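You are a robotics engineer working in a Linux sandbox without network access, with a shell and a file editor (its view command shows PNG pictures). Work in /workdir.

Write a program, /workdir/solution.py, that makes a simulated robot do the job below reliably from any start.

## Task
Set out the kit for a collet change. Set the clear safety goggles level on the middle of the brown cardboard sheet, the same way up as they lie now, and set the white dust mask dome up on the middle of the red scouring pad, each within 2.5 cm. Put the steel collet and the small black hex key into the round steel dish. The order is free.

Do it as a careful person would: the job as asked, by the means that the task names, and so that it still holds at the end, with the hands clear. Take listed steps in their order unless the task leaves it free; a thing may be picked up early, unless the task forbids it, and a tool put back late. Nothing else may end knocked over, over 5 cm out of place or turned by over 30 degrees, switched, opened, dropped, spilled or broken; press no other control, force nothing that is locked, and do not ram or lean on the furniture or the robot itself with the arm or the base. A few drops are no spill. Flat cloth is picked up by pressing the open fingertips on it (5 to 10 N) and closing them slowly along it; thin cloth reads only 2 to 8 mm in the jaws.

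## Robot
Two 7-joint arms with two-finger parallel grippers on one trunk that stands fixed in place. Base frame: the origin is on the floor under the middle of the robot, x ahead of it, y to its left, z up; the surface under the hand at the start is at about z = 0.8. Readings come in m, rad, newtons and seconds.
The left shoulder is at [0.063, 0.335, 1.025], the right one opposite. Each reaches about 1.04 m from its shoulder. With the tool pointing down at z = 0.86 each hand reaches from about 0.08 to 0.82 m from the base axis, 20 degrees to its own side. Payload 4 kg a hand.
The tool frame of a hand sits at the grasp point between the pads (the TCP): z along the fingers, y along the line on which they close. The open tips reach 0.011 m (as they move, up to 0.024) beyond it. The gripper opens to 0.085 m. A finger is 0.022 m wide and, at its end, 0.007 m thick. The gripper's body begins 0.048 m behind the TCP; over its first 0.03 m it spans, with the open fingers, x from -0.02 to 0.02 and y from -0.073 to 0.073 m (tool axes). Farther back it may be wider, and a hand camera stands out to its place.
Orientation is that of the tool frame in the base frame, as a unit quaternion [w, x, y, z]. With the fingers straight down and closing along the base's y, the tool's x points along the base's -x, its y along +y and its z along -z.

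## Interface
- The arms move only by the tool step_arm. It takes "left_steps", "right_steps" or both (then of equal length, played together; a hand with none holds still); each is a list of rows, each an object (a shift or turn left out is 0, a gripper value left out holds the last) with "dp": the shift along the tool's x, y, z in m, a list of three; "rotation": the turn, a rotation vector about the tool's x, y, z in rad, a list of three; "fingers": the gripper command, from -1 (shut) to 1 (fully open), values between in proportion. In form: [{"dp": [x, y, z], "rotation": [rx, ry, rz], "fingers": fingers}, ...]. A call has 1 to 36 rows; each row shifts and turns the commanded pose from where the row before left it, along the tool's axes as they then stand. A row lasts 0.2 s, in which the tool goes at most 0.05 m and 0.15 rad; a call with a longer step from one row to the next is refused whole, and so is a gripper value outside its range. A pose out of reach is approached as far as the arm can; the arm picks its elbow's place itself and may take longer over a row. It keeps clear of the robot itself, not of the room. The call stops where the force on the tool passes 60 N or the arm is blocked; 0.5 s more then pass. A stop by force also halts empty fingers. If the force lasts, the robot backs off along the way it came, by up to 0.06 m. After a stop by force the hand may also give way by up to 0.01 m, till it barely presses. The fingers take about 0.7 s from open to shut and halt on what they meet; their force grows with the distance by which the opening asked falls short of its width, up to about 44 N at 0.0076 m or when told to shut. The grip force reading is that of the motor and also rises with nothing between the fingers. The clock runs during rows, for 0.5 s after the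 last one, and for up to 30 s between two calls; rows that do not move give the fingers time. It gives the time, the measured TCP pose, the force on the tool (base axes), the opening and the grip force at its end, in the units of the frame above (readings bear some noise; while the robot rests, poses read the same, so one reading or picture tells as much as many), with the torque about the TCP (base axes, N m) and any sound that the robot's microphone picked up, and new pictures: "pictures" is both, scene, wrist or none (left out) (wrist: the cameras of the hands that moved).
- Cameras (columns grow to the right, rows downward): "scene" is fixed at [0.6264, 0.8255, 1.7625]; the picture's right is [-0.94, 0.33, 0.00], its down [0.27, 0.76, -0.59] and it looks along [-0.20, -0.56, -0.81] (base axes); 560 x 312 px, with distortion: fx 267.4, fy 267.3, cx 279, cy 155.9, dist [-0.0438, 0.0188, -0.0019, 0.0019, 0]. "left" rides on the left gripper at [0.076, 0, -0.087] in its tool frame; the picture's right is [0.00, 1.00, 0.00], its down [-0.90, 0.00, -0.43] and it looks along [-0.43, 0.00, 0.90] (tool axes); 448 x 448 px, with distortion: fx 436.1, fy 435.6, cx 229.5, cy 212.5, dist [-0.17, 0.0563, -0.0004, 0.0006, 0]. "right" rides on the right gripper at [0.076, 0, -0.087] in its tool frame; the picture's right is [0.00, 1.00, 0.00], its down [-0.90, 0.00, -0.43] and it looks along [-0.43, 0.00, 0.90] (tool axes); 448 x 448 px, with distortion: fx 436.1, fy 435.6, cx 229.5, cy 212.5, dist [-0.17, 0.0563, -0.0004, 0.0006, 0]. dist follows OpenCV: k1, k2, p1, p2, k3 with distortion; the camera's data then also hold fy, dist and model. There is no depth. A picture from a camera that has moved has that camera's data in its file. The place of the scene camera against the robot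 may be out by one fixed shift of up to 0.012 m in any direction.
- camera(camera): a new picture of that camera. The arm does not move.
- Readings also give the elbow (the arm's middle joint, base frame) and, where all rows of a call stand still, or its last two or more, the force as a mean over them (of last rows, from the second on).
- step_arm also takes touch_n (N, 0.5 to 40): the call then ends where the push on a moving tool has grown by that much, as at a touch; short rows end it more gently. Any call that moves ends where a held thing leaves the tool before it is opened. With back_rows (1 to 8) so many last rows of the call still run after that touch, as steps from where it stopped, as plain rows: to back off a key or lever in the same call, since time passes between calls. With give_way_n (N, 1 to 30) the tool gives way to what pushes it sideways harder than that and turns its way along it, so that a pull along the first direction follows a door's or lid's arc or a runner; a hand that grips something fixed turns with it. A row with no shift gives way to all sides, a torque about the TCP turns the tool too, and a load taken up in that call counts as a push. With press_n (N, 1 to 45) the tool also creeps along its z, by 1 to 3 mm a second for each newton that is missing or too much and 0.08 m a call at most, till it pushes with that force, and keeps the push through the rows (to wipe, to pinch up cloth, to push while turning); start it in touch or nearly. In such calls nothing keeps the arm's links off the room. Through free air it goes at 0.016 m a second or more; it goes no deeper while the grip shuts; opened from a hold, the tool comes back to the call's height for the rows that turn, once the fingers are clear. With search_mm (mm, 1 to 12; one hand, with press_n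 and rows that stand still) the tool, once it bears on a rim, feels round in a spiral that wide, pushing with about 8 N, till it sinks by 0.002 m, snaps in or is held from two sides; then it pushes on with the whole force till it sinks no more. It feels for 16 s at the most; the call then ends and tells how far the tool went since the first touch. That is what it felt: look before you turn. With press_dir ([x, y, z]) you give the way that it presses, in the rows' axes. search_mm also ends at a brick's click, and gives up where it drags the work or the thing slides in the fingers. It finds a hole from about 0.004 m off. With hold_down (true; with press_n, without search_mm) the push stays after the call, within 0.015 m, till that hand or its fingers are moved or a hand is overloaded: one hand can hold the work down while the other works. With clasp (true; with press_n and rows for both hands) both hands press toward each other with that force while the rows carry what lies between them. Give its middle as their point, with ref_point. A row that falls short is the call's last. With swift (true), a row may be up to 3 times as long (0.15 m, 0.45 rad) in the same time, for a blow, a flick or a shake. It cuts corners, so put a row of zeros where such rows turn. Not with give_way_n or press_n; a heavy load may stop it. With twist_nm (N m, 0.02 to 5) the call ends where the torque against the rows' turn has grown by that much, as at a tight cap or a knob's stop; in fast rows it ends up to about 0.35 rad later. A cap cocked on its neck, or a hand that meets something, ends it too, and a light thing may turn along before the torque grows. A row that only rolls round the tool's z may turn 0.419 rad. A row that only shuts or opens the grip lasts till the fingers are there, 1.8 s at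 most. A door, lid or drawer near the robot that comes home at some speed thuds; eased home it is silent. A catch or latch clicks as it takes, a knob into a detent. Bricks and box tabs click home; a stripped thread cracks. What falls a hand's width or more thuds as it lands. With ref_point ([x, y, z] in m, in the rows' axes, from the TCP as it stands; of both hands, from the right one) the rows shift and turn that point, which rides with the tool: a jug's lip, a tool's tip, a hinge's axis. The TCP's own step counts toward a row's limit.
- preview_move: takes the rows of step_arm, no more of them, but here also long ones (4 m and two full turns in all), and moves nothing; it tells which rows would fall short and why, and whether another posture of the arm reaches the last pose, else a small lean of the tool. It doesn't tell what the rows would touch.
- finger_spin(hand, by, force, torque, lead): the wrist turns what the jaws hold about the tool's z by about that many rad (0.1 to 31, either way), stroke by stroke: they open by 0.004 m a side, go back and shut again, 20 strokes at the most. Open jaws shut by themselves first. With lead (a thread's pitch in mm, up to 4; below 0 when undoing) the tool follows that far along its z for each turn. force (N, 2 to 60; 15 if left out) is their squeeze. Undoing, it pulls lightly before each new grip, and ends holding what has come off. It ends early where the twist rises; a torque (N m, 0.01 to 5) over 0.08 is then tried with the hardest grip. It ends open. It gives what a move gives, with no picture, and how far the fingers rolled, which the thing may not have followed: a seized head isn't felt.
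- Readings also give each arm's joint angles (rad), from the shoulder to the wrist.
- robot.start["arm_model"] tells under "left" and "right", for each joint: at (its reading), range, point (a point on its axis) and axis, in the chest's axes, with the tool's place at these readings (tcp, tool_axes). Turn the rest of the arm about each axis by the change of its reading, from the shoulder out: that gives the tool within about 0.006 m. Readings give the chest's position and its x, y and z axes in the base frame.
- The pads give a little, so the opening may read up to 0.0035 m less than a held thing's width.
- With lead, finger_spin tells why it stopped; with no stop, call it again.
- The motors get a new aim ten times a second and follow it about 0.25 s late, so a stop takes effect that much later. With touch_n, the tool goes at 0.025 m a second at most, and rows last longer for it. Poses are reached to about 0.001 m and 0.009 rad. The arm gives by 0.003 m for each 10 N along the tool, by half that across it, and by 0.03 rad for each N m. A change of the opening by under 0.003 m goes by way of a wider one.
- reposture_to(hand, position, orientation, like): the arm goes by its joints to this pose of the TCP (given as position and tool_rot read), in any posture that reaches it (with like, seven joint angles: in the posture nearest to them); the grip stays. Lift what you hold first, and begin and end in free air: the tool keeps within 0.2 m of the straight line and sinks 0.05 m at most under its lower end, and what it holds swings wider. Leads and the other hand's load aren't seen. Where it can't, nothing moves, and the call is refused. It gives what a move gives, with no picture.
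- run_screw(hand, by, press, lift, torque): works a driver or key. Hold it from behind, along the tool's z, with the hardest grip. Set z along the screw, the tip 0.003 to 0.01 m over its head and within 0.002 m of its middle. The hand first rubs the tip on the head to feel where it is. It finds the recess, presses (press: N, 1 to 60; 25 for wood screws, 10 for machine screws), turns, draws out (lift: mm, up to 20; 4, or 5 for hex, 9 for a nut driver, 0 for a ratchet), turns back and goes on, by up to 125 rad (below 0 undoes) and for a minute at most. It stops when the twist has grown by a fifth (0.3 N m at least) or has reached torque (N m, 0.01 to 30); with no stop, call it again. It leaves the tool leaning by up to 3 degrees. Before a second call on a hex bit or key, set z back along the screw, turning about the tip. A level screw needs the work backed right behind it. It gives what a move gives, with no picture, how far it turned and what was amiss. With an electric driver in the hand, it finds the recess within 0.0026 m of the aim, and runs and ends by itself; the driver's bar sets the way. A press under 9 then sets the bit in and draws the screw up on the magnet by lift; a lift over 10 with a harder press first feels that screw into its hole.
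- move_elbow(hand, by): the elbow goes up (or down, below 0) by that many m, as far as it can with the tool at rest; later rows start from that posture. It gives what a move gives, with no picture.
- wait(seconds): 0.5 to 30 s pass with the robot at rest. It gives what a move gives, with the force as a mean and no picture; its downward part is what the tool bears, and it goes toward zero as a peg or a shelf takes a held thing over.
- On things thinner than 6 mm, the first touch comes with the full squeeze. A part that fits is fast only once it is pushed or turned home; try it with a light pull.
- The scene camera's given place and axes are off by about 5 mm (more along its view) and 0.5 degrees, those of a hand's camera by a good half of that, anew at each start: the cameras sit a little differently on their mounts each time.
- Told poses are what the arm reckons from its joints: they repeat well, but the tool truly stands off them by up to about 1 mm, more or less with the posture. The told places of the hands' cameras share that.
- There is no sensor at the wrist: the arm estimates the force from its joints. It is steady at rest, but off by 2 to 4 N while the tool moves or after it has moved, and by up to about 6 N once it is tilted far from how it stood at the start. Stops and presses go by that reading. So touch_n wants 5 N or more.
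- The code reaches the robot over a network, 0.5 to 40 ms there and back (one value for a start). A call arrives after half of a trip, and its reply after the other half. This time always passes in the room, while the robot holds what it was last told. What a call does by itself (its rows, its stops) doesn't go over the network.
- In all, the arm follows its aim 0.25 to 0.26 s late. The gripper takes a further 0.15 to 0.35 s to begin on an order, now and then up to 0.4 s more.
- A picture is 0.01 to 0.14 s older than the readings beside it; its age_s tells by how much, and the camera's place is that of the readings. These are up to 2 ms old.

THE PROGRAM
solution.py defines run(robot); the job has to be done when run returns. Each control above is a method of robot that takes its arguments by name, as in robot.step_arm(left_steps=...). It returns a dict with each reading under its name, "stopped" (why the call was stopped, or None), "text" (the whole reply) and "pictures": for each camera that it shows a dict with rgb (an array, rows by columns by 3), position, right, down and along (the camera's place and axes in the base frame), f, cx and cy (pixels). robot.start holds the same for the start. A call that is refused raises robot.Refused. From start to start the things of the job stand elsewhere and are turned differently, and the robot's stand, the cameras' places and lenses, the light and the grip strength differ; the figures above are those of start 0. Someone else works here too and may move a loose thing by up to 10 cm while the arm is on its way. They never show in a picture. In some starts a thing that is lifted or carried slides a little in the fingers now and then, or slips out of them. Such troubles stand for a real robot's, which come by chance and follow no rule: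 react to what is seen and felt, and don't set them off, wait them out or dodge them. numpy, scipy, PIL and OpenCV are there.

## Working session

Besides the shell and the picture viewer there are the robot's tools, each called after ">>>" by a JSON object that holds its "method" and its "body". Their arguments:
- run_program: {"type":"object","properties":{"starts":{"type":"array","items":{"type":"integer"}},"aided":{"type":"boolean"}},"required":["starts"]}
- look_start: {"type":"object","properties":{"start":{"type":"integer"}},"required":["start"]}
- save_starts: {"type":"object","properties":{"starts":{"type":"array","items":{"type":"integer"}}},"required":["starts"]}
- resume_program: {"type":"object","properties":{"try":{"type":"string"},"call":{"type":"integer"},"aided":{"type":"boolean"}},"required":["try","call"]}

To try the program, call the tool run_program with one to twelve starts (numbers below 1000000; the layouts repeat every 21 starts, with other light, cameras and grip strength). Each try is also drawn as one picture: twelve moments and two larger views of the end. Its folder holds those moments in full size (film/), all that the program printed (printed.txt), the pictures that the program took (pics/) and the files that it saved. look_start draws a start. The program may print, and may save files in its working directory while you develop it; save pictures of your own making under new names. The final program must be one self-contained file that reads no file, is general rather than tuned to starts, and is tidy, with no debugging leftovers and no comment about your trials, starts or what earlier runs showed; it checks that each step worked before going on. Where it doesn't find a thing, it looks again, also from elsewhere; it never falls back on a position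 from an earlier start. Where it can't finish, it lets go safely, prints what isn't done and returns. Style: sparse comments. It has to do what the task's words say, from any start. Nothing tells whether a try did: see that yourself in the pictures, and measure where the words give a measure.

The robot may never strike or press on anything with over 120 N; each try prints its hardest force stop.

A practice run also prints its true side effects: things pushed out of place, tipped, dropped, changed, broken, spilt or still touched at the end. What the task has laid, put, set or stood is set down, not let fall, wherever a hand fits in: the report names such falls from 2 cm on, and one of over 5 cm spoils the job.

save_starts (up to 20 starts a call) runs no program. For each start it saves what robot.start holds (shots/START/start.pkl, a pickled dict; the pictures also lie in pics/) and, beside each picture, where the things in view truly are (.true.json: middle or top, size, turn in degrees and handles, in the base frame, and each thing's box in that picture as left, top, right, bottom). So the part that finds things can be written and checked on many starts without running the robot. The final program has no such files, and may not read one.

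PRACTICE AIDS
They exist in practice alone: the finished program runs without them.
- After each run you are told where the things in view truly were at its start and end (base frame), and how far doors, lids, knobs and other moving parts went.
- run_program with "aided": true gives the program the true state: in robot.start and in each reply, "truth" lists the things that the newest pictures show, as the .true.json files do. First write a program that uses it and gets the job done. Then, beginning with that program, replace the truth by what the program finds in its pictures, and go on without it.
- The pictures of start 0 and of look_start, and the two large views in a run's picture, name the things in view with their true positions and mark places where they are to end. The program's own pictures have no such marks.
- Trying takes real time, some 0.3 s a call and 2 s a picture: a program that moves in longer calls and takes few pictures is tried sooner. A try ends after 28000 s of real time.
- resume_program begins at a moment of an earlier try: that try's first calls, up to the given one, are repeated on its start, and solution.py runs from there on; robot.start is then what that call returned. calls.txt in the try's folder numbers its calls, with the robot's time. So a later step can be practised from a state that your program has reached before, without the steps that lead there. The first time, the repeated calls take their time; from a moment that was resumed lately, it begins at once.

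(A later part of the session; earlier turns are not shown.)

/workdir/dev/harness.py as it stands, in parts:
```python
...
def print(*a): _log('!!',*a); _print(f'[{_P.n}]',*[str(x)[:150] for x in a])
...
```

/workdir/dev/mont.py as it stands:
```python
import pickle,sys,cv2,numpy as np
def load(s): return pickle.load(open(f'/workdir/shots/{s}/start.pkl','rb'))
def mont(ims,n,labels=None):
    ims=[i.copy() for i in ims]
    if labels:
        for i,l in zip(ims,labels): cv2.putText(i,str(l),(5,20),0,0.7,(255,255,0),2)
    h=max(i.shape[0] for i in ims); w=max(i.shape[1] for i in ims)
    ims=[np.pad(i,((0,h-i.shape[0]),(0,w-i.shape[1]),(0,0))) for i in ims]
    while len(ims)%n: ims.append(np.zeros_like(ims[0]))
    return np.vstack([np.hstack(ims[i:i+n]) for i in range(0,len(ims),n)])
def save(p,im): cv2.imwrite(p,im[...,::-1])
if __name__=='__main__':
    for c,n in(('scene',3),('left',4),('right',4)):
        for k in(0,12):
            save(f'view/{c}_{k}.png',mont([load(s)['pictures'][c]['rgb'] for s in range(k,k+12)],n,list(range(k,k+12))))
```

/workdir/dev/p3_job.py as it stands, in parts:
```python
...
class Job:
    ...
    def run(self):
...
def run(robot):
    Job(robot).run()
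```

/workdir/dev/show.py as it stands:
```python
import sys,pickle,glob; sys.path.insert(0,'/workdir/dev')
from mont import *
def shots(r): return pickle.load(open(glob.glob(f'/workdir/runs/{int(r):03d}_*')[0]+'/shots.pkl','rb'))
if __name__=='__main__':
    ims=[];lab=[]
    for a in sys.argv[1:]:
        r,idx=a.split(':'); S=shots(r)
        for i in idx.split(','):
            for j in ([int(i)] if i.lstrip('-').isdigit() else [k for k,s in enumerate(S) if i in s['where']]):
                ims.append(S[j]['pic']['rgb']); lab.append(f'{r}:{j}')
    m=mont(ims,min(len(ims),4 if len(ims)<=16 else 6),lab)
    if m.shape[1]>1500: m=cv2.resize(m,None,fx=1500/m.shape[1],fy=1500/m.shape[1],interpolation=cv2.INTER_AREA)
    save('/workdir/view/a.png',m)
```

>>> {"method": "run_program", "body": {"starts": [1,2,3,4,5,6,7,8], "aided": true}}

```text
start 1: the program ran to its end; ended at 148 s after 123 calls; force stops 0; side effects: none; picture: runs/009_start1/film.png
truly, at the start (base frame, m): safety goggles middle [0.58, 0.14, 0.837], turned -79.0 degrees; cardboard sheet middle [0.52, 0.424, 0.802], turned 82.0 degrees; dust mask middle [0.525, -0.226, 0.832], turned -90.0 degrees; scouring pad middle [0.574, -0.058, 0.805], turned 156.0 degrees; steel collet middle [0.634, -0.308, 0.821], turned 49.0 degrees; weighing dish middle [0.628, -0.463, 0.82], turned -171.0 degrees; four millimetre hex key middle [0.418, -0.349, 0.802], turned 77.0 degrees; console emergency stop middle [0.669, -0.5, 0.935], slid to 0.0 (shut 0.0, open 0.008); black stop button middle [0.686, -0.335, 0.85], slid to -0.0 (shut 0.0, open 0.004); blue count clear button middle [0.686, -0.385, 0.85], slid to -0.0 (shut 0.0, open 0.004); green start button middle [0.686, -0.285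, 0.85], slid to -0.0 (shut 0.0, open 0.004); cell light switch middle [0.681, -0.456, 0.852], turned to 90.0 degrees (shut 0.0, open 90.0); nail brush middle [0.495, -0.536, 0.817], turned -90.0 degrees; eighty-hole perforated plate middle [0.824, 0.106, 0.876], turned -89.0 degrees
truly, at the end (base frame, m): safety goggles middle [0.519, 0.424, 0.842], turned -81.0 degrees; cardboard sheet middle [0.52, 0.424, 0.802], turned 82.0 degrees; dust mask middle [0.574, -0.058, 0.84], turned -90.0 degrees; scouring pad middle [0.574, -0.057, 0.804], turned 156.0 degrees; steel collet middle [0.623, -0.462, 0.825], turned 54.0 degrees; weighing dish middle [0.628, -0.463, 0.82], turned -171.0 degrees; four millimetre hex key middle [0.418, -0.349, 0.802], turned 77.0 degrees; console emergency stop middle [0.669, -0.5, 0.935], slid to 0.0 (shut 0.0, open 0.008); nail brush middle [0.495, -0.536, 0.817], turned -90.0 degrees; black stop button middle [0.686, -0.335, 0.85], slid to -0.0 (shut 0.0, open 0.004); green start button middle [0.686, -0.285, 0.85], slid to -0.0 (shut 0.0, open 0.004); blue count clear button middle [0.686, -0.385, 0.85], slid to -0.0 (shut 0.0, open 0.004); cell light switch middle [0.681, -0.456, 0.852], turned to 90.0 degrees (shut 0.0, open 90.0)
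truly, parts that move: console emergency stop slides from 0 (shut) to 8 (open) mm: 0 at the start, 0 to 0 on the way, 0 at the end; black stop button slides from 0 (shut) to 4 (open) mm: -0 at the start, -0 to -0 on the way, -0 at the end; blue count clear button slides from 0 (shut) to 4 (open) mm: -0 at the start, -0 to -0 on the way, -0 at the end; green start button slides from 0 (shut) to 4 (open) mm: -0 at the start, -0 to -0 on the way, -0 at the end; cell light switch turns from 0 (shut) to 90 (open) degrees: 90 at the start, 90 to 90 on the way, 90 at the end; main switch turns from 0 (shut) to 90 (open) degrees: 90 at the start, 90 to 90 on the way, 90 at the end; jaws drawer slides from 0 (shut) to 420 (open) mm: 0 at the start, 0 to 0 on the way, 0 at the end
[37] mask done
[46] key: no room to grasp the key
[55] key: no room to grasp the key
[64] key: no room to grasp the key
[73] key: no room to grasp the key
[99] collet done
[121] goggles done
cpu 43 pics 23

start 2: the program ran to its end; ended at 169 s after 114 calls; force stops 0; side effects: none; picture: runs/009_start2/film.png
truly, at the start (base frame, m): safety goggles middle [0.475, 0.294, 0.837], turned -90.0 degrees; cardboard sheet middle [0.453, 0.596, 0.802], turned -96.0 degrees; dust mask middle [0.4, -0.13, 0.832], turned -94.0 degrees; scouring pad middle [0.418, 0.114, 0.805], turned -24.0 degrees; steel collet middle [0.577, -0.108, 0.821], turned 162.0 degrees; weighing dish middle [0.565, -0.371, 0.82], turned 99.0 degrees; four millimetre hex key middle [0.393, -0.276, 0.802], turned -87.0 degrees; nail brush middle [0.445, -0.356, 0.817], turned -90.0 degrees; console emergency stop middle [0.619, -0.45, 0.935], slid to 0.0 (shut 0.0, open 0.008); green start button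 middle [0.636, -0.235, 0.85], slid to -0.0 (shut 0.0, open 0.004); black stop button middle [0.636, -0.285, 0.85], slid to -0.0 (shut 0.0, open 0.004); blue count clear button middle [0.636, -0.335, 0.85], slid to -0.0 (shut 0.0, open 0.004); cell light switch middle [0.632, -0.406, 0.852], turned to 90.0 degrees (shut 0.0, open 90.0); eighty-hole perforated plate middle [0.774, 0.156, 0.876], turned -89.0 degrees; main switch middle [0.632, -0.481, 0.852], turned to 90.0 degrees (shut 0.0, open 90.0)
truly, at the end (base frame, m): safety goggles middle [0.452, 0.599, 0.842], turned -91.0 degrees; cardboard sheet middle [0.453, 0.596, 0.802], turned -96.0 degrees; dust mask middle [0.419, 0.114, 0.84], turned -93.0 degrees; scouring pad middle [0.418, 0.114, 0.804], turned -23.0 degrees; steel collet middle [0.558, -0.363, 0.825], turned 162.0 degrees; weighing dish middle [0.565, -0.371, 0.82], turned 99.0 degrees; four millimetre hex key middle [0.564, -0.383, 0.827], turned -91.0 degrees; nail brush middle [0.445, -0.356, 0.817], turned -90.0 degrees; console emergency stop middle [0.619, -0.45, 0.935], slid to 0.0 (shut 0.0, open 0.008); blue count clear button middle [0.636, -0.335, 0.85], slid to -0.0 (shut 0.0, open 0.004); black stop button middle [0.636, -0.285, 0.85], slid to -0.0 (shut 0.0, open 0.004); cell light switch middle [0.632, -0.406, 0.852], turned to 90.0 degrees (shut 0.0, open 90.0); green start button middle [0.636, -0.235, 0.85], slid to -0.0 (shut 0.0, open 0.004); main switch middle [0.632, -0.481, 0.852], turned to 90.0 degrees (shut 0.0, open 90.0); jaws drawer middle [0.552, 0.385, 0.687], slid to 0.0 (shut 0.0, open 0.42)
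truly, parts that move: console emergency stop slides from 0 (shut) to 8 (open) mm: 0 at the start, 0 to 0 on the way, 0 at the end; green start button slides from 0 (shut) to 4 (open) mm: -0 at the start, -0 to -0 on the way, -0 at the end; black stop button slides from 0 (shut) to 4 (open) mm: -0 at the start, -0 to -0 on the way, -0 at the end; blue count clear button slides from 0 (shut) to 4 (open) mm: -0 at the start, -0 to -0 on the way, -0 at the end; cell light switch turns from 0 (shut) to 90 (open) degrees: 90 at the start, 90 to 90 on the way, 90 at the end; main switch turns from 0 (shut) to 90 (open) degrees: 90 at the start, 90 to 90 on the way, 90 at the end; jaws drawer slides from 0 (shut) to 420 (open) mm: 0 at the start, 0 to 0 on the way, 0 at the end
[37] mask done
[64] key done
[90] collet done
[112] goggles done
cpu 37 pics 24

start 3: the program ran to its end; ended at 452 s after 431 calls; force stops 0; side effects: weigh dish was pushed out of place; picture: runs/009_start3/film.png
truly, at the start (base frame, m): safety goggles middle [0.518, 0.145, 0.837], turned 94.0 degrees; cardboard sheet middle [0.547, 0.491, 0.802], turned -90.0 degrees; dust mask middle [0.601, -0.175, 0.832], turned 77.0 degrees; scouring pad middle [0.516, -0.026, 0.805], turned -12.0 degrees; steel collet middle [0.593, -0.478, 0.821], turned -171.0 degrees; weighing dish middle [0.545, -0.393, 0.82], turned -90.0 degrees; four millimetre hex key middle [0.438, -0.272, 0.79], turned -8.0 degrees; nail brush middle [0.495, -0.483, 0.817], turned -90.0 degrees; green start button middle [0.686, -0.335, 0.85], slid to -0.0 (shut 0.0, open 0.004)
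truly, at the end (base frame, m): safety goggles middle [0.546, 0.491, 0.842], turned 99.0 degrees; cardboard sheet middle [0.547, 0.491, 0.802], turned -90.0 degrees; dust mask middle [0.601, -0.179, 0.832], turned 76.0 degrees; scouring pad middle [0.516, -0.026, 0.805], turned -12.0 degrees; steel collet middle [0.593, -0.478, 0.821], turned -172.0 degrees; weighing dish middle [0.632, -0.425, 0.827], turned -58.0 degrees; four millimetre hex key middle [0.436, -0.273, 0.79], turned -7.0 degrees; nail brush middle [0.495, -0.483, 0.817], turned -90.0 degrees; green start button middle [0.686, -0.335, 0.85], slid to -0.0 (shut 0.0, open 0.004); black stop button middle [0.686, -0.385, 0.85], slid to -0.0 (shut 0.0, open 0.004); console emergency stop middle [0.669, -0.55, 0.935], slid to 0.0 (shut 0.0, open 0.008); blue count clear button middle [0.686, -0.435, 0.85], slid to -0.0 (shut 0.0, open 0.004); cell light switch middle [0.681, -0.506, 0.852], turned to 90.0 degrees (shut 0.0, open 90.0); main switch middle [0.681, -0.581, 0.852], turned to 90.0 degrees (shut 0.0, open 90.0)
truly, parts that move: green start button slides from 0 (shut) to 4 (open) mm: -0 at the start, -0 to -0 on the way, -0 at the end; console emergency stop slides from 0 (shut) to 8 (open) mm: 0 at the start, 0 to 0 on the way, 0 at the end; black stop button slides from 0 (shut) to 4 (open) mm: -0 at the start, -0 to -0 on the way, -0 at the end; blue count clear button slides from 0 (shut) to 4 (open) mm: -0 at the start, -0 to 3.5 on the way, -0 at the end; cell light switch turns from 0 (shut) to 90 (open) degrees: 90 at the start, 90 to 90 on the way, 90 at the end; main switch turns from 0 (shut) to 90 (open) degrees: 90 at the start, 90 to 90 on the way, 90 at the end; narrow cupboard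 door turns from 0 (shut) to 100 (open) degrees: 0 at the start, 0 to 0 on the way, 0 at the end; jaws drawer slides from 0 (shut) to 420 (open) mm: 0 at the start, 0 to 0 on the way, 0 at the end
[48] mask: no room to set down the mask
[87] mask: no room to set down the mask
[126] mask: no room to set down the mask
[165] mask: no room to set down the mask
[193] key: the dish isn't where it was
[233] key: the dish isn't where it was
[273] key: the dish isn't where it was
[313] key: the dish isn't where it was
[341] collet: the right hand fell short
[365] collet: no room to grasp the collet
[386] collet: no room to grasp the collet
[407] collet: no room to grasp the collet
[429] goggles done
Traceback (most recent call last):
  File "solution.py", line 947, in run
    _run(p)
    ~~~~^^^
  File "solution.py", line 889, in run
    Job(robot).run()
    ~~~~~~~~~~~~~~^^
  File "solution.py", line 885, in run
    self.travel(hand, self.overhead(hand, (0.42, 0.33 * hand.sign, 1.1)))
    ~~~~~~~~~~~^^^^^^^^^^^^^^^^^^^^^^^^^^^^^^^^^^^^^^^^^^^^^^^^^^^^^^^^^^
  File "solution.py", line 652, in travel
    hand.move(*(pose.moved(rise * UP) for pose, rise in zip(path, rises)), goal, step=1.4 * step)
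    ~~~~~~~~~^^^^^^^^^^^^^^^^^^^^^^^^^^^^^^^^^^^^^^^^^^^^^^^^^^^^^^^^^^^^^^^^^^^^^^^^^^^^^^^^^^^^
  File "solution.py", line 547, in move
    raise Setback(f"the {self.side} hand fell short")
<run_path>.Setback: the right hand fell short

cpu 121 pics 67

start 4: the program ran to its end; ended at 396 s after 352 calls; force stops 0; side effects: weigh dish was pushed out of place; spare key was dropped, not set down; four millimetre hex key was let fall 9 cm into its place; picture: runs/009_start4/film.png
truly, at the start (base frame, m): safety goggles middle [0.475, 0.168, 0.837], turned -90.0 degrees; cardboard sheet middle [0.49, 0.438, 0.802], turned -90.0 degrees; dust mask middle [0.475, -0.172, 0.832], turned -90.0 degrees; scouring pad middle [0.532, -0.013, 0.805], turned -104.0 degrees; steel collet middle [0.525, -0.307, 0.821], turned -3.0 degrees; weighing dish middle [0.561, -0.46, 0.82], turned 159.0 degrees; four millimetre hex key middle [0.426, -0.28, 0.802], turned -5.0 degrees; nail brush middle [0.445, -0.482, 0.817], turned -90.0 degrees; console emergency stop middle [0.619, -0.55, 0.935], slid to 0.0 (shut 0.0, open 0.008); green start button middle [0.636, -0.335, 0.85], slid to -0.0 (shut 0.0, open 0.004); black stop button middle [0.636, -0.385, 0.85], slid to -0.0 (shut 0.0, open 0.004); blue count clear button middle [0.636, -0.435, 0.85], slid to -0.0 (shut 0.0, open 0.004); eighty-hole perforated plate middle [0.774, 0.056, 0.876], turned -89.0 degrees; cell light switch middle [0.631, -0.506, 0.852], turned to 90.0 degrees (shut 0.0, open 90.0); main switch middle [0.631, -0.581, 0.852], turned to 90.0 degrees (shut 0.0, open 90.0); jaws drawer middle [0.552, 0.285, 0.687], slid to 0.0 (shut 0.0, open 0.42)
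truly, at the end (base frame, m): safety goggles middle [0.488, 0.437, 0.842], turned -94.0 degrees; cardboard sheet middle [0.49, 0.438, 0.802], turned -90.0 degrees; dust mask middle [0.476, -0.171, 0.832], turned -90.0 degrees; scouring pad middle [0.532, -0.013, 0.805], turned -104.0 degrees; steel collet middle [0.531, -0.31, 0.821], turned 0.0 degrees; weighing dish middle [0.544, -0.485, 0.82], turned -120.0 degrees; four millimetre hex key middle [0.554, -0.489, 0.827], turned -28.0 degrees; nail brush middle [0.445, -0.482, 0.817], turned -90.0 degrees; green start button middle [0.636, -0.335, 0.85], slid to -0.0 (shut 0.0, open 0.004); black stop button middle [0.636, -0.385, 0.85], slid to -0.0 (shut 0.0, open 0.004); console emergency stop middle [0.619, -0.55, 0.935], slid to 0.0 (shut 0.0, open 0.008); blue count clear button middle [0.636, -0.435, 0.85], slid to -0.0 (shut 0.0, open 0.004); cell light switch middle [0.631, -0.506, 0.852], turned to 90.0 degrees (shut 0.0, open 90.0); main switch middle [0.631, -0.581, 0.852], turned to 90.0 degrees (shut 0.0, open 90.0); jaws drawer middle [0.552, 0.285, 0.687], slid to 0.0 (shut 0.0, open 0.42)
truly, parts that move: console emergency stop slides from 0 (shut) to 8 (open) mm: 0 at the start, 0 to 0 on the way, 0 at the end; green start button slides from 0 (shut) to 4 (open) mm: -0 at the start, -0 to -0 on the way, -0 at the end; black stop button slides from 0 (shut) to 4 (open) mm: -0 at the start, -0 to -0 on the way, -0 at the end; blue count clear button slides from 0 (shut) to 4 (open) mm: -0 at the start, -0 to -0 on the way, -0 at the end; cell light switch turns from 0 (shut) to 90 (open) degrees: 90 at the start, 90 to 90 on the way, 90 at the end; main switch turns from 0 (shut) to 90 (open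) degrees: 90 at the start, 90 to 90 on the way, 90 at the end; jaws drawer slides from 0 (shut) to 420 (open) mm: 0 at the start, 0 to 0 on the way, 0 at the end; narrow cupboard door turns from 0 (shut) to 100 (open) degrees: 0 at the start, 0 to 0 on the way, 0 at the end
[50] mask: no room to set down the mask
[91] mask: no room to set down the mask
[132] mask: no room to set down the mask
[149] mask: no free place to look from
[165] key: the right hand stopped in row 15 (right hand): the held thing left the tool; the commanded pose is now the measured one
[184] key: the key isn't where it was
[207] key: the fingers met something over the key
[232] key: the right hand stopped in row 6 (right hand): the held thing left the tool; the commanded pose is now the measured one
[255] collet: the collet met something above the dish
[280] collet: the collet met something above the dish
[300] collet: the right hand stopped in row 3 (right hand): the held thing left the tool; the commanded pose is now the measured one
[323] collet: the collet met something above the dish
[350] goggles done
cpu 91 pics 49

start 5: the program ran to its end; ended at 170 s after 114 calls; force stops 0; side effects: none; picture: runs/009_start5/film.png
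truly, at the start (base frame, m): safety goggles middle [0.525, 0.236, 0.837], turned -90.0 degrees; cardboard sheet middle [0.529, 0.621, 0.802], turned -4.0 degrees; dust mask middle [0.444, -0.15, 0.832], turned -88.0 degrees; scouring pad middle [0.525, 0.056, 0.805], turned -90.0 degrees; steel collet middle [0.658, -0.107, 0.821], turned 109.0 degrees; weighing dish middle [0.608, -0.446, 0.82], turned 83.0 degrees; four millimetre hex key middle [0.429, -0.284, 0.802], turned -123.0 degrees; nail brush middle [0.495, -0.414, 0.817], turned -90.0 degrees; green start button middle [0.686, -0.285, 0.85], slid to -0.0 (shut 0.0, open 0.004); black stop button middle [0.686, -0.335, 0.85], slid to -0.0 (shut 0.0, open 0.004); blue count clear button middle [0.686, -0.385, 0.85], slid to -0.0 (shut 0.0, open 0.004); console emergency stop middle [0.669, -0.5, 0.935], slid to 0.0 (shut 0.0, open 0.008); eighty-hole perforated plate middle [0.824, 0.106, 0.876], turned -89.0 degrees; cell light switch middle [0.682, -0.456, 0.852], turned to 90.0 degrees (shut 0.0, open 90.0)
truly, at the end (base frame, m): safety goggles middle [0.53, 0.619, 0.842], turned -93.0 degrees; cardboard sheet middle [0.529, 0.621, 0.802], turned -4.0 degrees; dust mask middle [0.526, 0.052, 0.84], turned -87.0 degrees; scouring pad middle [0.525, 0.05, 0.804], turned -90.0 degrees; steel collet middle [0.598, -0.446, 0.825], turned 64.0 degrees; weighing dish middle [0.608, -0.446, 0.82], turned 83.0 degrees; four millimetre hex key middle [0.609, -0.459, 0.827], turned -89.0 degrees; nail brush middle [0.495, -0.414, 0.817], turned -90.0 degrees; console emergency stop middle [0.669, -0.5, 0.935], slid to 0.0 (shut 0.0, open 0.008); black stop button middle [0.686, -0.335, 0.85], slid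 to -0.0 (shut 0.0, open 0.004); green start button middle [0.686, -0.285, 0.85], slid to -0.0 (shut 0.0, open 0.004); blue count clear button middle [0.686, -0.385, 0.85], slid to -0.0 (shut 0.0, open 0.004); cell light switch middle [0.682, -0.456, 0.852], turned to 90.0 degrees (shut 0.0, open 90.0); main switch middle [0.682, -0.531, 0.852], turned to 90.0 degrees (shut 0.0, open 90.0)
truly, parts that move: green start button slides from 0 (shut) to 4 (open) mm: -0 at the start, -0 to -0 on the way, -0 at the end; black stop button slides from 0 (shut) to 4 (open) mm: -0 at the start, -0 to -0 on the way, -0 at the end; blue count clear button slides from 0 (shut) to 4 (open) mm: -0 at the start, -0 to -0 on the way, -0 at the end; console emergency stop slides from 0 (shut) to 8 (open) mm: 0 at the start, 0 to 0 on the way, 0 at the end; cell light switch turns from 0 (shut) to 90 (open) degrees: 90 at the start, 90 to 90 on the way, 90 at the end; main switch turns from 0 (shut) to 90 (open) degrees: 90 at the start, 90 to 90 on the way, 90 at the end; jaws drawer slides from 0 (shut) to 420 (open) mm: 0 at the start, 0 to 0 on the way, 0 at the end; collets drawer slides from 0 (shut) to 420 (open) mm: 0 at the start, 0 to 0 on the way, 0 at the end
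[37] mask done
[64] key done
[90] collet done
[112] goggles done
cpu 37 pics 24

start 6: the program ran to its end; ended at 232 s after 173 calls; force stops 0; side effects: none; picture: runs/009_start6/film.png
truly, at the start (base frame, m): safety goggles middle [0.419, 0.245, 0.837], turned 20.0 degrees; cardboard sheet middle [0.439, 0.494, 0.802], turned -2.0 degrees; dust mask middle [0.538, -0.177, 0.832], turned 107.0 degrees; scouring pad middle [0.462, 0.029, 0.805], turned 77.0 degrees; steel collet middle [0.592, -0.056, 0.821], turned 64.0 degrees; weighing dish middle [0.574, -0.331, 0.82], turned 0.0 degrees; four millimetre hex key middle [0.401, -0.194, 0.802], turned 28.0 degrees; nail brush middle [0.445, -0.429, 0.817], turned -90.0 degrees; green start button middle [0.636, -0.285, 0.85], slid to -0.0 (shut 0.0, open 0.004); black stop button middle [0.636, -0.335, 0.85], slid to -0.0 (shut 0.0, open 0.004); eighty-hole perforated plate middle [0.774, 0.106, 0.876], turned -89.0 degrees; blue count clear button middle [0.636, -0.385, 0.85], slid to -0.0 (shut 0.0, open 0.004); console emergency stop middle [0.619, -0.5, 0.935], slid to 0.0 (shut 0.0, open 0.008); jaws drawer middle [0.552, 0.335, 0.687], slid to 0.0 (shut 0.0, open 0.42)
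truly, at the end (base frame, m): safety goggles middle [0.437, 0.493, 0.842], turned 39.0 degrees; cardboard sheet middle [0.439, 0.494, 0.802], turned -2.0 degrees; dust mask middle [0.481, -0.042, 0.837], turned 108.0 degrees; scouring pad middle [0.459, 0.03, 0.804], turned 76.0 degrees; steel collet middle [0.558, -0.329, 0.825], turned 34.0 degrees; weighing dish middle [0.574, -0.331, 0.82], turned 0.0 degrees; four millimetre hex key middle [0.58, -0.341, 0.827], turned -59.0 degrees; nail brush middle [0.445, -0.429, 0.817], turned -90.0 degrees; console emergency stop middle [0.619, -0.5, 0.935], slid to 0.0 (shut 0.0, open 0.008); black stop button middle [0.636, -0.335, 0.85], slid to -0.0 (shut 0.0, open 0.004); green start button middle [0.636, -0.285, 0.85], slid to -0.0 (shut 0.0, open 0.004); blue count clear button middle [0.636, -0.385, 0.85], slid to -0.0 (shut 0.0, open 0.004); cell light switch middle [0.632, -0.456, 0.852], turned to 90.0 degrees (shut 0.0, open 90.0); jaws drawer middle [0.552, 0.335, 0.687], slid to 0.0 (shut 0.0, open 0.42)
truly, parts that move: green start button slides from 0 (shut) to 4 (open) mm: -0 at the start, -0 to -0 on the way, -0 at the end; black stop button slides from 0 (shut) to 4 (open) mm: -0 at the start, -0 to -0 on the way, -0 at the end; blue count clear button slides from 0 (shut) to 4 (open) mm: -0 at the start, -0 to -0 on the way, -0 at the end; console emergency stop slides from 0 (shut) to 8 (open) mm: 0 at the start, 0 to 0 on the way, 0 at the end; jaws drawer slides from 0 (shut) to 420 (open) mm: 0 at the start, 0 to 0 on the way, 0 at the end; cell light switch turns from 0 (shut) to 90 (open) degrees: 90 at the start, 90 to 90 on the way, 90 at the end; main switch turns from 0 (shut) to 90 (open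) degrees: 90 at the start, 90 to 90 on the way, 90 at the end; narrow cupboard door turns from 0 (shut) to 100 (open) degrees: 0 at the start, 0 to 0 on the way, 0 at the end
[29] mask: the right hand stopped in row 12 (right hand): the held thing left the tool; the commanded pose is now the measured one
[44] mask: the fingers missed the mask
[59] mask: the fingers missed the mask
[74] mask: the fingers missed the mask
[90] key: the fingers missed the key
[123] key done
[149] collet done
[171] goggles done
cpu 50 pics 31

start 7: the program ran to its end; ended at 142 s after 123 calls; force stops 0; side effects: none; picture: runs/009_start7/film.png
truly, at the start (base frame, m): safety goggles middle [0.424, 0.132, 0.837], turned -153.0 degrees; cardboard sheet middle [0.49, 0.382, 0.802], turned -90.0 degrees; dust mask middle [0.475, -0.228, 0.832], turned -90.0 degrees; scouring pad middle [0.475, -0.068, 0.805], turned -90.0 degrees; steel collet middle [0.574, -0.37, 0.821], turned -64.0 degrees; weighing dish middle [0.558, -0.505, 0.82], turned -58.0 degrees; four millimetre hex key middle [0.379, -0.417, 0.802], turned -141.0 degrees; nail brush middle [0.445, -0.538, 0.817], turned -90.0 degrees; console emergency stop middle [0.619, -0.5, 0.935], slid to 0.0 (shut 0.0, open 0.008); eighty-hole perforated plate middle [0.774, 0.106, 0.876], turned -89.0 degrees; cell light switch middle [0.631, -0.456, 0.852], turned to 90.0 degrees (shut 0.0, open 90.0); blue count clear button middle [0.636, -0.385, 0.85], slid to -0.0 (shut 0.0, open 0.004); black stop button middle [0.636, -0.335, 0.85], slid to -0.0 (shut 0.0, open 0.004); main switch middle [0.631, -0.531, 0.852], turned to 90.0 degrees (shut 0.0, open 90.0); green start button middle [0.636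, -0.285, 0.85], slid to -0.0 (shut 0.0, open 0.004); thin carbide rod middle [0.936, 0.041, 0.907], turned -154.0 degrees
truly, at the end (base frame, m): safety goggles middle [0.49, 0.38, 0.842], turned -156.0 degrees; cardboard sheet middle [0.49, 0.382, 0.802], turned -90.0 degrees; dust mask middle [0.476, -0.066, 0.84], turned -86.0 degrees; scouring pad middle [0.475, -0.068, 0.804], turned -90.0 degrees; steel collet middle [0.555, -0.503, 0.825], turned -64.0 degrees; weighing dish middle [0.558, -0.505, 0.82], turned -58.0 degrees; four millimetre hex key middle [0.379, -0.417, 0.802], turned -141.0 degrees; console emergency stop middle [0.619, -0.5, 0.935], slid to 0.0 (shut 0.0, open 0.008); black stop button middle [0.636, -0.335, 0.85], slid to -0.0 (shut 0.0, open 0.004); green start button middle [0.636, -0.285, 0.85], slid to -0.0 (shut 0.0, open 0.004); blue count clear button middle [0.636, -0.385, 0.85], slid to -0.0 (shut 0.0, open 0.004); nail brush middle [0.445, -0.538, 0.817], turned -90.0 degrees; cell light switch middle [0.631, -0.456, 0.852], turned to 90.0 degrees (shut 0.0, open 90.0); main switch middle [0.631, -0.531, 0.852], turned to 90.0 degrees (shut 0.0, open 90.0); jaws drawer middle [0.552, 0.335, 0.687], slid to 0.0 (shut 0.0, open 0.42)
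truly, parts that move: console emergency stop slides from 0 (shut) to 8 (open) mm: 0 at the start, 0 to 0 on the way, 0 at the end; cell light switch turns from 0 (shut) to 90 (open) degrees: 90 at the start, 90 to 90 on the way, 90 at the end; blue count clear button slides from 0 (shut) to 4 (open) mm: -0 at the start, -0 to -0 on the way, -0 at the end; black stop button slides from 0 (shut) to 4 (open) mm: -0 at the start, -0 to -0 on the way, -0 at the end; main switch turns from 0 (shut) to 90 (open) degrees: 90 at the start, 90 to 90 on the way, 90 at the end; green start button slides from 0 (shut) to 4 (open) mm: -0 at the start, -0 to -0 on the way, -0 at the end; jaws drawer slides from 0 (shut) to 420 (open) mm: 0 at the start, 0 to 0 on the way, 0 at the end; collets drawer slides from 0 (shut) to 420 (open) mm: 0 at the start, 0 to 0 on the way, 0 at the end
[37] mask done
[46] key: no room to grasp the key
[55] key: no room to grasp the key
[64] key: no room to grasp the key
[73] key: no room to grasp the key
[99] collet done
[121] goggles done
cpu 42 pics 23

start 8: the program ran to its end; ended at 161 s after 233 calls; force stops 0; side effects: none; picture: runs/009_start8/film.png
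truly, at the start (base frame, m): safety goggles middle [0.409, 0.206, 0.837], turned 95.0 degrees; cardboard sheet middle [0.484, 0.547, 0.802], turned 86.0 degrees; dust mask middle [0.475, -0.152, 0.832], turned -90.0 degrees; scouring pad middle [0.475, 0.008, 0.805], turned -90.0 degrees; steel collet middle [0.582, -0.079, 0.821], turned 160.0 degrees; weighing dish middle [0.564, -0.376, 0.82], turned 76.0 degrees; four millimetre hex key middle [0.382, -0.347, 0.802], turned -178.0 degrees; nail brush middle [0.445, -0.462, 0.817], turned -90.0 degrees; green start button middle [0.636, -0.285, 0.85], slid to -0.0 (shut 0.0, open 0.004); console emergency stop middle [0.619, -0.5, 0.935], slid to 0.0 (shut 0.0, open 0.008); black stop button middle [0.636, -0.335, 0.85], slid to -0.0 (shut 0.0, open 0.004); blue count clear button middle [0.636, -0.385, 0.85], slid to -0.0 (shut 0.0, open 0.004); cell light switch middle [0.631, -0.456, 0.852], turned to 90.0 degrees (shut 0.0, open 90.0)
truly, at the end (base frame, m): safety goggles middle [0.409, 0.206, 0.837], turned 95.0 degrees; cardboard sheet middle [0.484, 0.547, 0.802], turned 86.0 degrees; dust mask middle [0.475, -0.152, 0.832], turned -90.0 degrees; scouring pad middle [0.475, 0.008, 0.805], turned -90.0 degrees; steel collet middle [0.584, -0.174, 0.821], turned 156.0 degrees; weighing dish middle [0.564, -0.376, 0.82], turned 76.0 degrees; eighty-hole perforated plate middle [0.774, 0.106, 0.876], turned -89.0 degrees; thin carbide rod middle [0.936, 0.023, 0.907], turned -117.0 degrees; thin carbide rod middle [0.936, 0.041, 0.907], turned -154.0 degrees; thin carbide rod middle [0.936, 0.058, 0.907], turned 169.0 degrees; thin carbide rod middle [0.937, 0.075, 0.907], turned 132.0 degrees;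 thin carbide rod middle [0.937, 0.092, 0.907], turned 95.0 degrees; thin carbide rod middle [0.937, 0.109, 0.907], turned 58.0 degrees; thin carbide rod middle [0.938, 0.127, 0.907], turned 21.0 degrees; console emergency stop middle [0.619, -0.5, 0.935], slid to 0.0 (shut 0.0, open 0.008); nail brush middle [0.445, -0.462, 0.817], turned -90.0 degrees
truly, parts that move: green start button slides from 0 (shut) to 4 (open) mm: -0 at the start, -0 to -0 on the way, -0 at the end; console emergency stop slides from 0 (shut) to 8 (open) mm: 0 at the start, 0 to 0 on the way, 0 at the end; black stop button slides from 0 (shut) to 4 (open) mm: -0 at the start, -0 to -0 on the way, -0 at the end; blue count clear button slides from 0 (shut) to 4 (open) mm: -0 at the start, -0 to -0 on the way, -0 at the end; cell light switch turns from 0 (shut) to 90 (open) degrees: 90 at the start, 90 to 90 on the way, 90 at the end; main switch turns from 0 (shut) to 90 (open) degrees: 90 at the start, 90 to 90 on the way, 90 at the end; console cupboard door turns from 0 (shut) to 100 (open) degrees: 0 at the start, 0 to 0 on the way, 0 at the end
[26] mask: no free place to look from
[38] mask: no free place to look from
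[50] mask: no free place to look from
[62] mask: no free place to look from
[95] key done
[101] collet: the right hand fell short
[130] collet: the fingers missed the collet
[168] collet: no free place to look from
[202] collet: no free place to look from
[209] goggles: the right hand fell short
[216] goggles: the right hand fell short
[223] goggles: the right hand fell short
[230] goggles: the right hand fell short
Traceback (most recent call last):
  File "solution.py", line 947, in run
    _run(p)
    ~~~~^^^
  File "solution.py", line 889, in run
    Job(robot).run()
    ~~~~~~~~~~~~~~^^
  File "solution.py", line 885, in run
    self.travel(hand, self.overhead(hand, (0.42, 0.33 * hand.sign, 1.1)))
    ~~~~~~~~~~~^^^^^^^^^^^^^^^^^^^^^^^^^^^^^^^^^^^^^^^^^^^^^^^^^^^^^^^^^^
  File "solution.py", line 652, in travel
    hand.move(*(pose.moved(rise * UP) for pose, rise in zip(path, rises)), goal, step=1.4 * step)
    ~~~~~~~~~^^^^^^^^^^^^^^^^^^^^^^^^^^^^^^^^^^^^^^^^^^^^^^^^^^^^^^^^^^^^^^^^^^^^^^^^^^^^^^^^^^^^
  File "solution.py", line 547, in move
    raise Setback(f"the {self.side} hand fell short")
<run_path>.Setback: the right hand fell short

cpu 52 pics 25
```

```bash
cd /workdir; sed -i "s|def shots(r): .*|def shots(r): a,b=r.split('.'); return pickle.load(open(f'/workdir/runs/{int(a):03d}_start{b}/shots.pkl','rb'))|" dev/show.py
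cat > dev/lg.sh <<'E'
#!/bin/bash
# lg.sh run.start from to
f=$(printf "/workdir/runs/%03d_start%s/log.txt" ${1%.*} ${1#*.})
awk -v a=$2 -v b=$3 '/^[0-9]/{n=$1} n>=a && n<=b' $f | sed -E 's/ +/ /g; s/\[ /[/g; s/ \]/]/g; s/\(\(//; s/\)\)//; s/\), \(//; s/\. / /g; s/\.\]/]/g; s/, / /g; s/stopped in row//; s/the force on the tool changed.*/TOUCH/' | cut -c1-${4:-170}
E
chmod +x dev/lg.sh; echo S1; dev/lg.sh 9.1 37 47; echo S3; dev/lg.sh 9.3 1 50 | grep -v "preview"; grep preview runs/009_start3/log.txt | head -3;  grep -c preview runs/009_*/log.txt
```

```text
S1
37 pic#10 is_done>inspect>look_at>look
 find_slab pad 0.12 [0.574 -0.058 0.8][156. 0. 0] ERR [-0.1 -1.3] 
 find_mask mask 0.84 [0.576 -0.058 0.8][0. 0. 0] ERR [5.9 -0.3] 
 find_mask mask 0.89 [0.572 -0.058 0.809][0. 0. 0] ERR [1.3 -0.2] 
!! mask done
 choose ree place to look from cost 0.01 [0.619 -0.457 0.968] [-30 0 0]
39 t56 r inspect>look_at>travel 14 [0.6175 -0.4572 0.9676] [-30 -0 0] w 0.085 0.0 F [-0.7 -0.6 -1.0] q3,7 1.405 -2.85 
40 pic#11 inspect>look_at>look
 find_dish dish 0.87 [0.627 -0.463 0.8][0. 0. 0] ERR [-0.7 -0.4] 
41 preview right hand would fall short: row 1 2 3 4 5 6 (row 1: joint 6 7 at its end (1 is at the shoulder); short by 0.012 m
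42 preview right hand would fall short: row 2 3 (row 2: joint 6 7 at its end (1 is at the shoulder); short by 0.118 m and 0.576 r
43 preview right hand would fall short: row 1 2 3 4 5 6 (row 1: joint 6 7 at its end (1 is at the shoulder); short by 0.011 m
44 preview right hand would fall short: row 1 2 3 4 5 6 (row 1: joint 6 7 at its end (1 is at the shoulder); short by 0.013 m
45 preview right hand would fall short: row 2 3 4 (row 2: joint 6 7 at its end (1 is at the shoulder); short by 0.026 m and 0.14
46 preview right hand would fall short: row 2 3 4 (row 2: joint 6 7 at its end (1 is at the shoulder); short by 0.037 m and 0.17
!! key: no room to grasp the key
 choose ree place to look from cost 0.00 [0.617 -0.457 0.968] [-30 0 0]
S3
1 t1 r locate_console 3 [0.4201 -0.3305 1.1193] [-0 -0 0] w 0.0852 0.1 F [2.3 0.8 0.4] q3,7 1.299 2.417 
2 pic#0 locate_console>look
 find_console console 0.86 [0.687 -0.337 0.8][0. 0. 0] ERR [0.7 -1.8] 
3 t4 r survey>travel 7 [0.4365 -0.4862 1.1218] [-17 -5 -0] w 0.0852 0.0 F [2.0 0.0 0.2] q3,7 1.429 2.524 
4 pic#1 survey>look
5 t5 l survey>travel 5 [0.437 0.0831 1.1206] [0 -5 0] w 0.0852 0.1 F [-1.8 -1.3 -0.4] q3,7 -0.054 2.576 
6 pic#2 survey>look
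7 t8 l survey>travel 9 [0.4366 0.3234 1.1193] [0 -5 0] w 0.0852 0.0 F [1.2 -1.7 -1.4] q3,7 -0.302 3.06 
8 pic#3 survey>look
9 t11 l survey>travel 9 [0.4368 0.5433 1.12] [24 -5 -1] w 0.0852 0.0 F [0.6 -1.0 -1.6] q3,7 -0.559 3.065 
10 pic#4 survey>look
11 t13 r survey>travel 7 [0.436 -0.3161 1.1196] [-0 -5 -0] w 0.0852 0.1 F [1.9 0.4 -0.3] q3,7 1.424 2.414 
12 pic#5 survey>look
13 t16 r survey>travel 8 [0.4362 -0.1377 1.12] [-0 -5 0] w 0.0852 0.0 F [2.7 -1.0 -0.8] q3,7 1.641 2.124 
14 pic#6 survey>look
 find_dish dish 0.94 [0.54  -0.394 0.8][0. 0. 0] ERR [-4.9 -0.7] 
 find_mask mask 0.82 [0.601 -0.177 0.8][0. 0. 0] ERR [-3.5 -1.2] 
 find_goggles goggles 0.96 [0.501 0.141 0.8][188. 0. 0] ERR [-17.2 -4] 3.7
 find_slab pad 0.82 [0.513 -0.027 0.8][168. 0. 0] ERR [-3.2 -1] 
 find_slab sheet 0.88 [0.546 0.492 0.8][90. 0. 0] ERR [-1.2 0.9] 
 find_slab brush 0.76 [0.49  -0.482 0.8][92. 0. 0] ERR [-5 0.6] 
 find_collet collet 0.90 [0.59  -0.478 0.8][0. 0. 0] ERR [-3 -0.2] 
 find_key key 0.88 [0.388 -0.268 0.802][354. 0. 180] ERR [-0.3 10.4] 1.5
 choose ree place to look from cost 0.04 [0.455 -0.027 1.01] [0 8 0]
25 t30 r inspect>look_at>travel 7 [0.4553 -0.0293 1.0094] [0 8 0] w 0.0852 0.0 F [2.7 -0.6 -0.4] q3,7 1.58 1.702 
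26 pic#7 inspect>look_at>look
 find_slab pad 0.86 [0.512 -0.027 0.8][168. 0. 0] ERR [-3.9 -1.5] 
 choose room to grasp the mask cost 0.00 [0.601 -0.177 0.881] [0 0 0]
 choose ree place to look from cost 0.00 [0.599 -0.177 0.97] [0 0 0]
29 t34 r pick>inspect>look_at>travel 8 [0.5983 -0.1752 0.9701] [0 -0 -0] w 0.0852 0.0 F [0.9 -0.1 0.4] q3,7 1.62 2.217 
30 pic#8 pick>inspect>look_at>look
 find_mask mask 0.91 [0.603 -0.176 0.8][0. 0. 0] ERR [-1.6 -0.5] 
 choose room to grasp the mask cost 0.00 [0.603 -0.176 0.881] [0 0 0]
32 t35 r pick>grip 1 [0.5982 -0.1749 0.9703] [0 -0 -0] w 0.05 0.0 F [1.5 0.1 0.8] q3,7 1.62 2.217 
33 t36 r pick>travel 4 [0.603 -0.1759 0.9106] [0 -0 -0] w 0.0504 0.1 F [1.5 0.2 -0.5] q3,7 1.658 2.176 
34 t39 r pick>feel 8 [0.6031 -0.176 0.8799] [-0 0 0] w 0.05 0.0 F [0.8 1.3 0.4] q3,7 1.677 2.152 
35 t40 r pick>grip 1 [0.6028 -0.1763 0.8808] [0 0 0] w 0.0296 18.2 F [0.2 0.1 0.7] q3,7 1.676 2.154 
36 t42 r pick 3 [0.6031 -0.176 0.8985] [0 0 0] w 0.0232 7.7 F [2.0 0.6 -0.3] q3,7 1.662 2.168 
 TRUE dust mask [0.601 -0.175 0.832] -> [0.601 -0.175 0.849] yaw 75.0 tilt 0 [0.817 0.88]
!! mask: no room to set down the mask
49 t43 r recover>travel 3 [0.6026 -0.1761 0.9008] [0 0 0] w 0.0232 5.5 F [1.8 1.2 -0.8] q3,7 1.658 2.169 
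50 t45 r recover>feel 6 [0.6031 -0.1768 0.8813] [0 0 0] w 0.0232 6.1 F [2.1 -0.1 0.3] q3,7 1.674 2.155 
 TRUE dust mask [0.601 -0.175 0.851] -> [0.601 -0.176 0.832] yaw 76.0 tilt 0 [0.8 0.863]
15 preview right hand would fall short: row 2 (row 2: joint 1 at its end (1 is at the shoulder); short by 0.031 m and 0.017 rad; an
16 preview right hand would fall short: row 2 (row 2: joint 1 at its end (1 is at the shoulder); short by 0.041 m and 0.07 rad; ano
17 preview right hand would fall short: row 2 (row 2: joint 1 at its end (1 is at the shoulder); short by 0.021 m and 0.035 rad; an
runs/009_start1/log.txt:24
runs/009_start2/log.txt:0
runs/009_start3/log.txt:138
runs/009_start4/log.txt:81
runs/009_start5/log.txt:0
runs/009_start6/log.txt:0
runs/009_start7/log.txt:24
runs/009_start8/log.txt:120
```

```bash
cd /workdir/dev; python3 - <<'E'
from mont import *
np.set_printoptions(precision=2,suppress=True,linewidth=220)
for s in list(range(21))+[21,22,24]:
    d=load(s); print(s,*[np.array(d[h+k]) for h in('left','right') for k in('_position','_joint angles')],np.array(d['right_elbow']))
m=load(0)['arm_model']
for h in('left','right'):
    print(h,{k:v for k,v in m[h].items() if k!='joints'} if isinstance(m[h],dict) else '')
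    for j in (m[h]['joints'] if isinstance(m[h],dict) else m[h]): print(j)
E
```

```text
0 [0.37 0.09 1.15] [ 0.53  0.2  -0.19  1.3   0.04  1.65  2.44] [ 0.46 -0.29  1.09] [-0.72  0.53 -1.38  1.43  0.52  1.59  2.52] [ 0.21 -0.47  1.39]
1 [0.46 0.06 1.12] [ 0.38  0.42 -0.36  1.13  0.14  1.62  2.44] [ 0.49 -0.35  1.08] [ 0.7   0.45  1.19  1.42 -0.41  1.55 -2.68] [ 0.21 -0.22  1.4 ]
2 [0.42 0.18 1.13] [-0.13  0.24 -0.69  1.35  0.15  1.6   2.6 ] [ 0.4  -0.23  1.14] [-0.73  0.36 -1.45  1.45  0.36  1.64  2.45] [ 0.16 -0.43  1.42]
3 [0.37 0.08 1.15] [ 0.62  0.2  -0.08  1.29  0.02  1.66  2.45] [ 0.38 -0.26  1.16] [ 2.15 -0.5   1.25  1.49  0.49  1.8   2.31] [ 0.18 -0.49  1.4 ]
4 [0.45 0.08 1.06] [ 0.36  0.41 -0.33  1.32  0.13  1.43  2.46] [ 0.42 -0.34  1.13] [ 2.04 -0.55  1.39  1.48  0.55  1.75  2.56] [ 0.17 -0.52  1.39]
5 [0.45 0.12 1.1 ] [ 0.19  0.34 -0.47  1.29  0.15  1.54  2.5 ] [ 0.41 -0.22  1.11] [-0.66  0.44 -1.48  1.49  0.44  1.6   2.34] [ 0.19 -0.45  1.41]
6 [0.44 0.14 1.06] [ 0.    0.34 -0.65  1.46  0.2   1.41  2.49] [ 0.4  -0.23  1.13] [-0.75  0.41 -1.53  1.48  0.41  1.64  2.39] [ 0.17 -0.45  1.41]
7 [0.54 0.06 1.06] [ 0.39  0.62 -0.28  0.97  0.16  1.58  2.53] [ 0.39 -0.43  1.05] [ 0.93  0.36  1.63  1.77 -0.37  1.41 -2.37] [ 0.16 -0.21  1.42]
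8 [0.36 0.1  1.15] [ 0.54  0.17 -0.13  1.35  0.02  1.62  2.47] [ 0.38 -0.26  1.16] [ 2.19 -0.53  1.24  1.48  0.51  1.81  2.28] [ 0.19 -0.49  1.39]
9 [0.48 0.56 1.05] [-0.06  0.45  0.72  1.35 -0.29  1.45 -2.39] [ 0.39 -0.25  1.14] [-0.87  0.42 -1.65  1.48  0.43  1.69  2.4 ] [ 0.16 -0.47  1.41]
10 [0.41 0.21 1.09] [ 0.02  0.15 -0.35  1.57  0.05  1.44  2.77] [ 0.44 -0.13  1.11] [ 0.1   0.32 -0.55  1.31  0.16  1.55  2.51] [ 0.19 -0.32  1.43]
11 [0.45 0.1  1.12] [ 0.31  0.36 -0.35  1.2   0.12  1.6   2.5 ] [ 0.47 -0.38  1.09] [ 0.65  0.34  1.11  1.46 -0.31  1.53 -2.69] [ 0.18 -0.25  1.42]
12 [0.54 0.01 1.09] [ 0.54  0.7  -0.13  0.72  0.08  1.73  2.52] [ 0.46 -0.43  1.11] [ 0.57  0.36  1.21  1.42 -0.34  1.59 -2.52] [ 0.2  -0.26  1.42]
13 [0.54 0.07 1.1 ] [ 0.36  0.61 -0.32  0.86  0.18  1.7   2.54] [ 0.43 -0.33  1.07] [ 2.14 -0.71  1.36  1.65  0.7   1.65  2.36] [ 0.21 -0.55  1.35]
14 [0.36 0.12 1.15] [ 0.32  0.13 -0.34  1.4   0.04  1.62  2.48] [ 0.41 -0.21  1.14] [-0.38  0.21 -0.89  1.39  0.16  1.62  2.65] [ 0.13 -0.37  1.44]
15 [0.54 0.07 1.1 ] [ 0.34  0.61 -0.36  0.89  0.2   1.67  2.53] [ 0.4  -0.36  1.12] [ 1.12  0.36  1.72  1.58 -0.36  1.62 -2.55] [ 0.14 -0.2   1.42]
16 [0.45 0.1  1.09] [ 0.24  0.37 -0.44  1.29  0.16  1.52  2.48] [ 0.46 -0.35  1.13] [ 0.8   0.36  1.26  1.39 -0.34  1.64 -2.72] [ 0.17 -0.23  1.42]
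17 [0.54 0.03 1.07] [ 0.45  0.67 -0.27  0.83  0.17  1.66  2.49] [ 0.44 -0.45  1.08] [ 0.46  0.28  1.02  1.54 -0.24  1.45 -2.57] [ 0.17 -0.28  1.43]
18 [0.44 0.13 1.09] [ 0.13  0.34 -0.53  1.37  0.17  1.48  2.5 ] [ 0.46 -0.29  1.09] [-0.72  0.53 -1.38  1.44  0.52  1.59  2.52] [ 0.21 -0.47  1.39]
19 [0.4  0.22 1.09] [-0.27  0.16 -0.68  1.57  0.1   1.45  2.73] [ 0.42 -0.18  1.06] [-0.27  0.33 -0.91  1.54  0.26  1.4   2.48] [ 0.18 -0.37  1.42]
20 [0.46 0.07 1.11] [ 0.42  0.41 -0.27  1.16  0.11  1.59  2.47] [ 0.38 -0.26  1.14] [ 2.12 -0.51  1.25  1.56  0.49  1.74  2.31] [ 0.17 -0.49  1.39]
21 [0.36 0.12 1.15] [ 0.56  0.13 -0.07  1.4   0.01  1.61  2.51] [ 0.46 -0.29  1.08] [-0.76  0.59 -1.47  1.48  0.58  1.6   2.46] [ 0.22 -0.49  1.38]
22 [0.37 0.07 1.13] [ 0.42  0.23 -0.36  1.33  0.08  1.6   2.38] [ 0.43 -0.34  1.08] [ 2.09 -0.69  1.33  1.64  0.67  1.67  2.4 ] [ 0.2  -0.56  1.35]
24 [0.46 0.05 1.15] [ 0.44  0.44 -0.3   0.99  0.13  1.73  2.44] [ 0.42 -0.35  1.12] [ 2.05 -0.64  1.29  1.53  0.63  1.77  2.46] [ 0.18 -0.55  1.36]
left {'at': [0.52639, 0.19513, -0.18762, 1.30062, 0.03665, 1.64794, 2.43561], 'range': [[-3.05433, 3.05433], [-2.19911, 2.19911], [-3.05433, 3.05433], [0.03491, 2.53073], [-3.05433, 3.05433], [-2.04204, 2.04204], [-3.05433, 3.05433]], 'point': [[0.06, 0.33, -0.1284], [0.0627, 0.3346, 0.0], [0.1012, 0.3197, 0.2064], [0.1323, 0.2944, 0.413], [0.286, 0.1544, 0.4295], [0.3662, 0.0857, 0.4378], [0.3662, 0.0855, 0.2704]], 'axis': [[0.0, 0.0, -1.0], [0.5024, 0.8647, 0.0], [0.1676, -0.0974, 0.981], [0.6518, 0.7576, -0.0362], [0.7576, -0.6481, 0.0782], [0.65, 0.7599, 0.0004], [0.0011, -0.0004, -1.0]], 'slides': [False, False, False, False, False, False, False], 'tcp': [0.3664, 0.0854, 0.1283], 'tool_axes': [[-1.0, 0.0016, -0.0011], [0.0016, 1.0, -0.0004], [0.0011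, -0.0004, -1.0]]}Traceback (most recent call last):
  File "<stdin>", line 8, in <module>
KeyError: 'joints'
```

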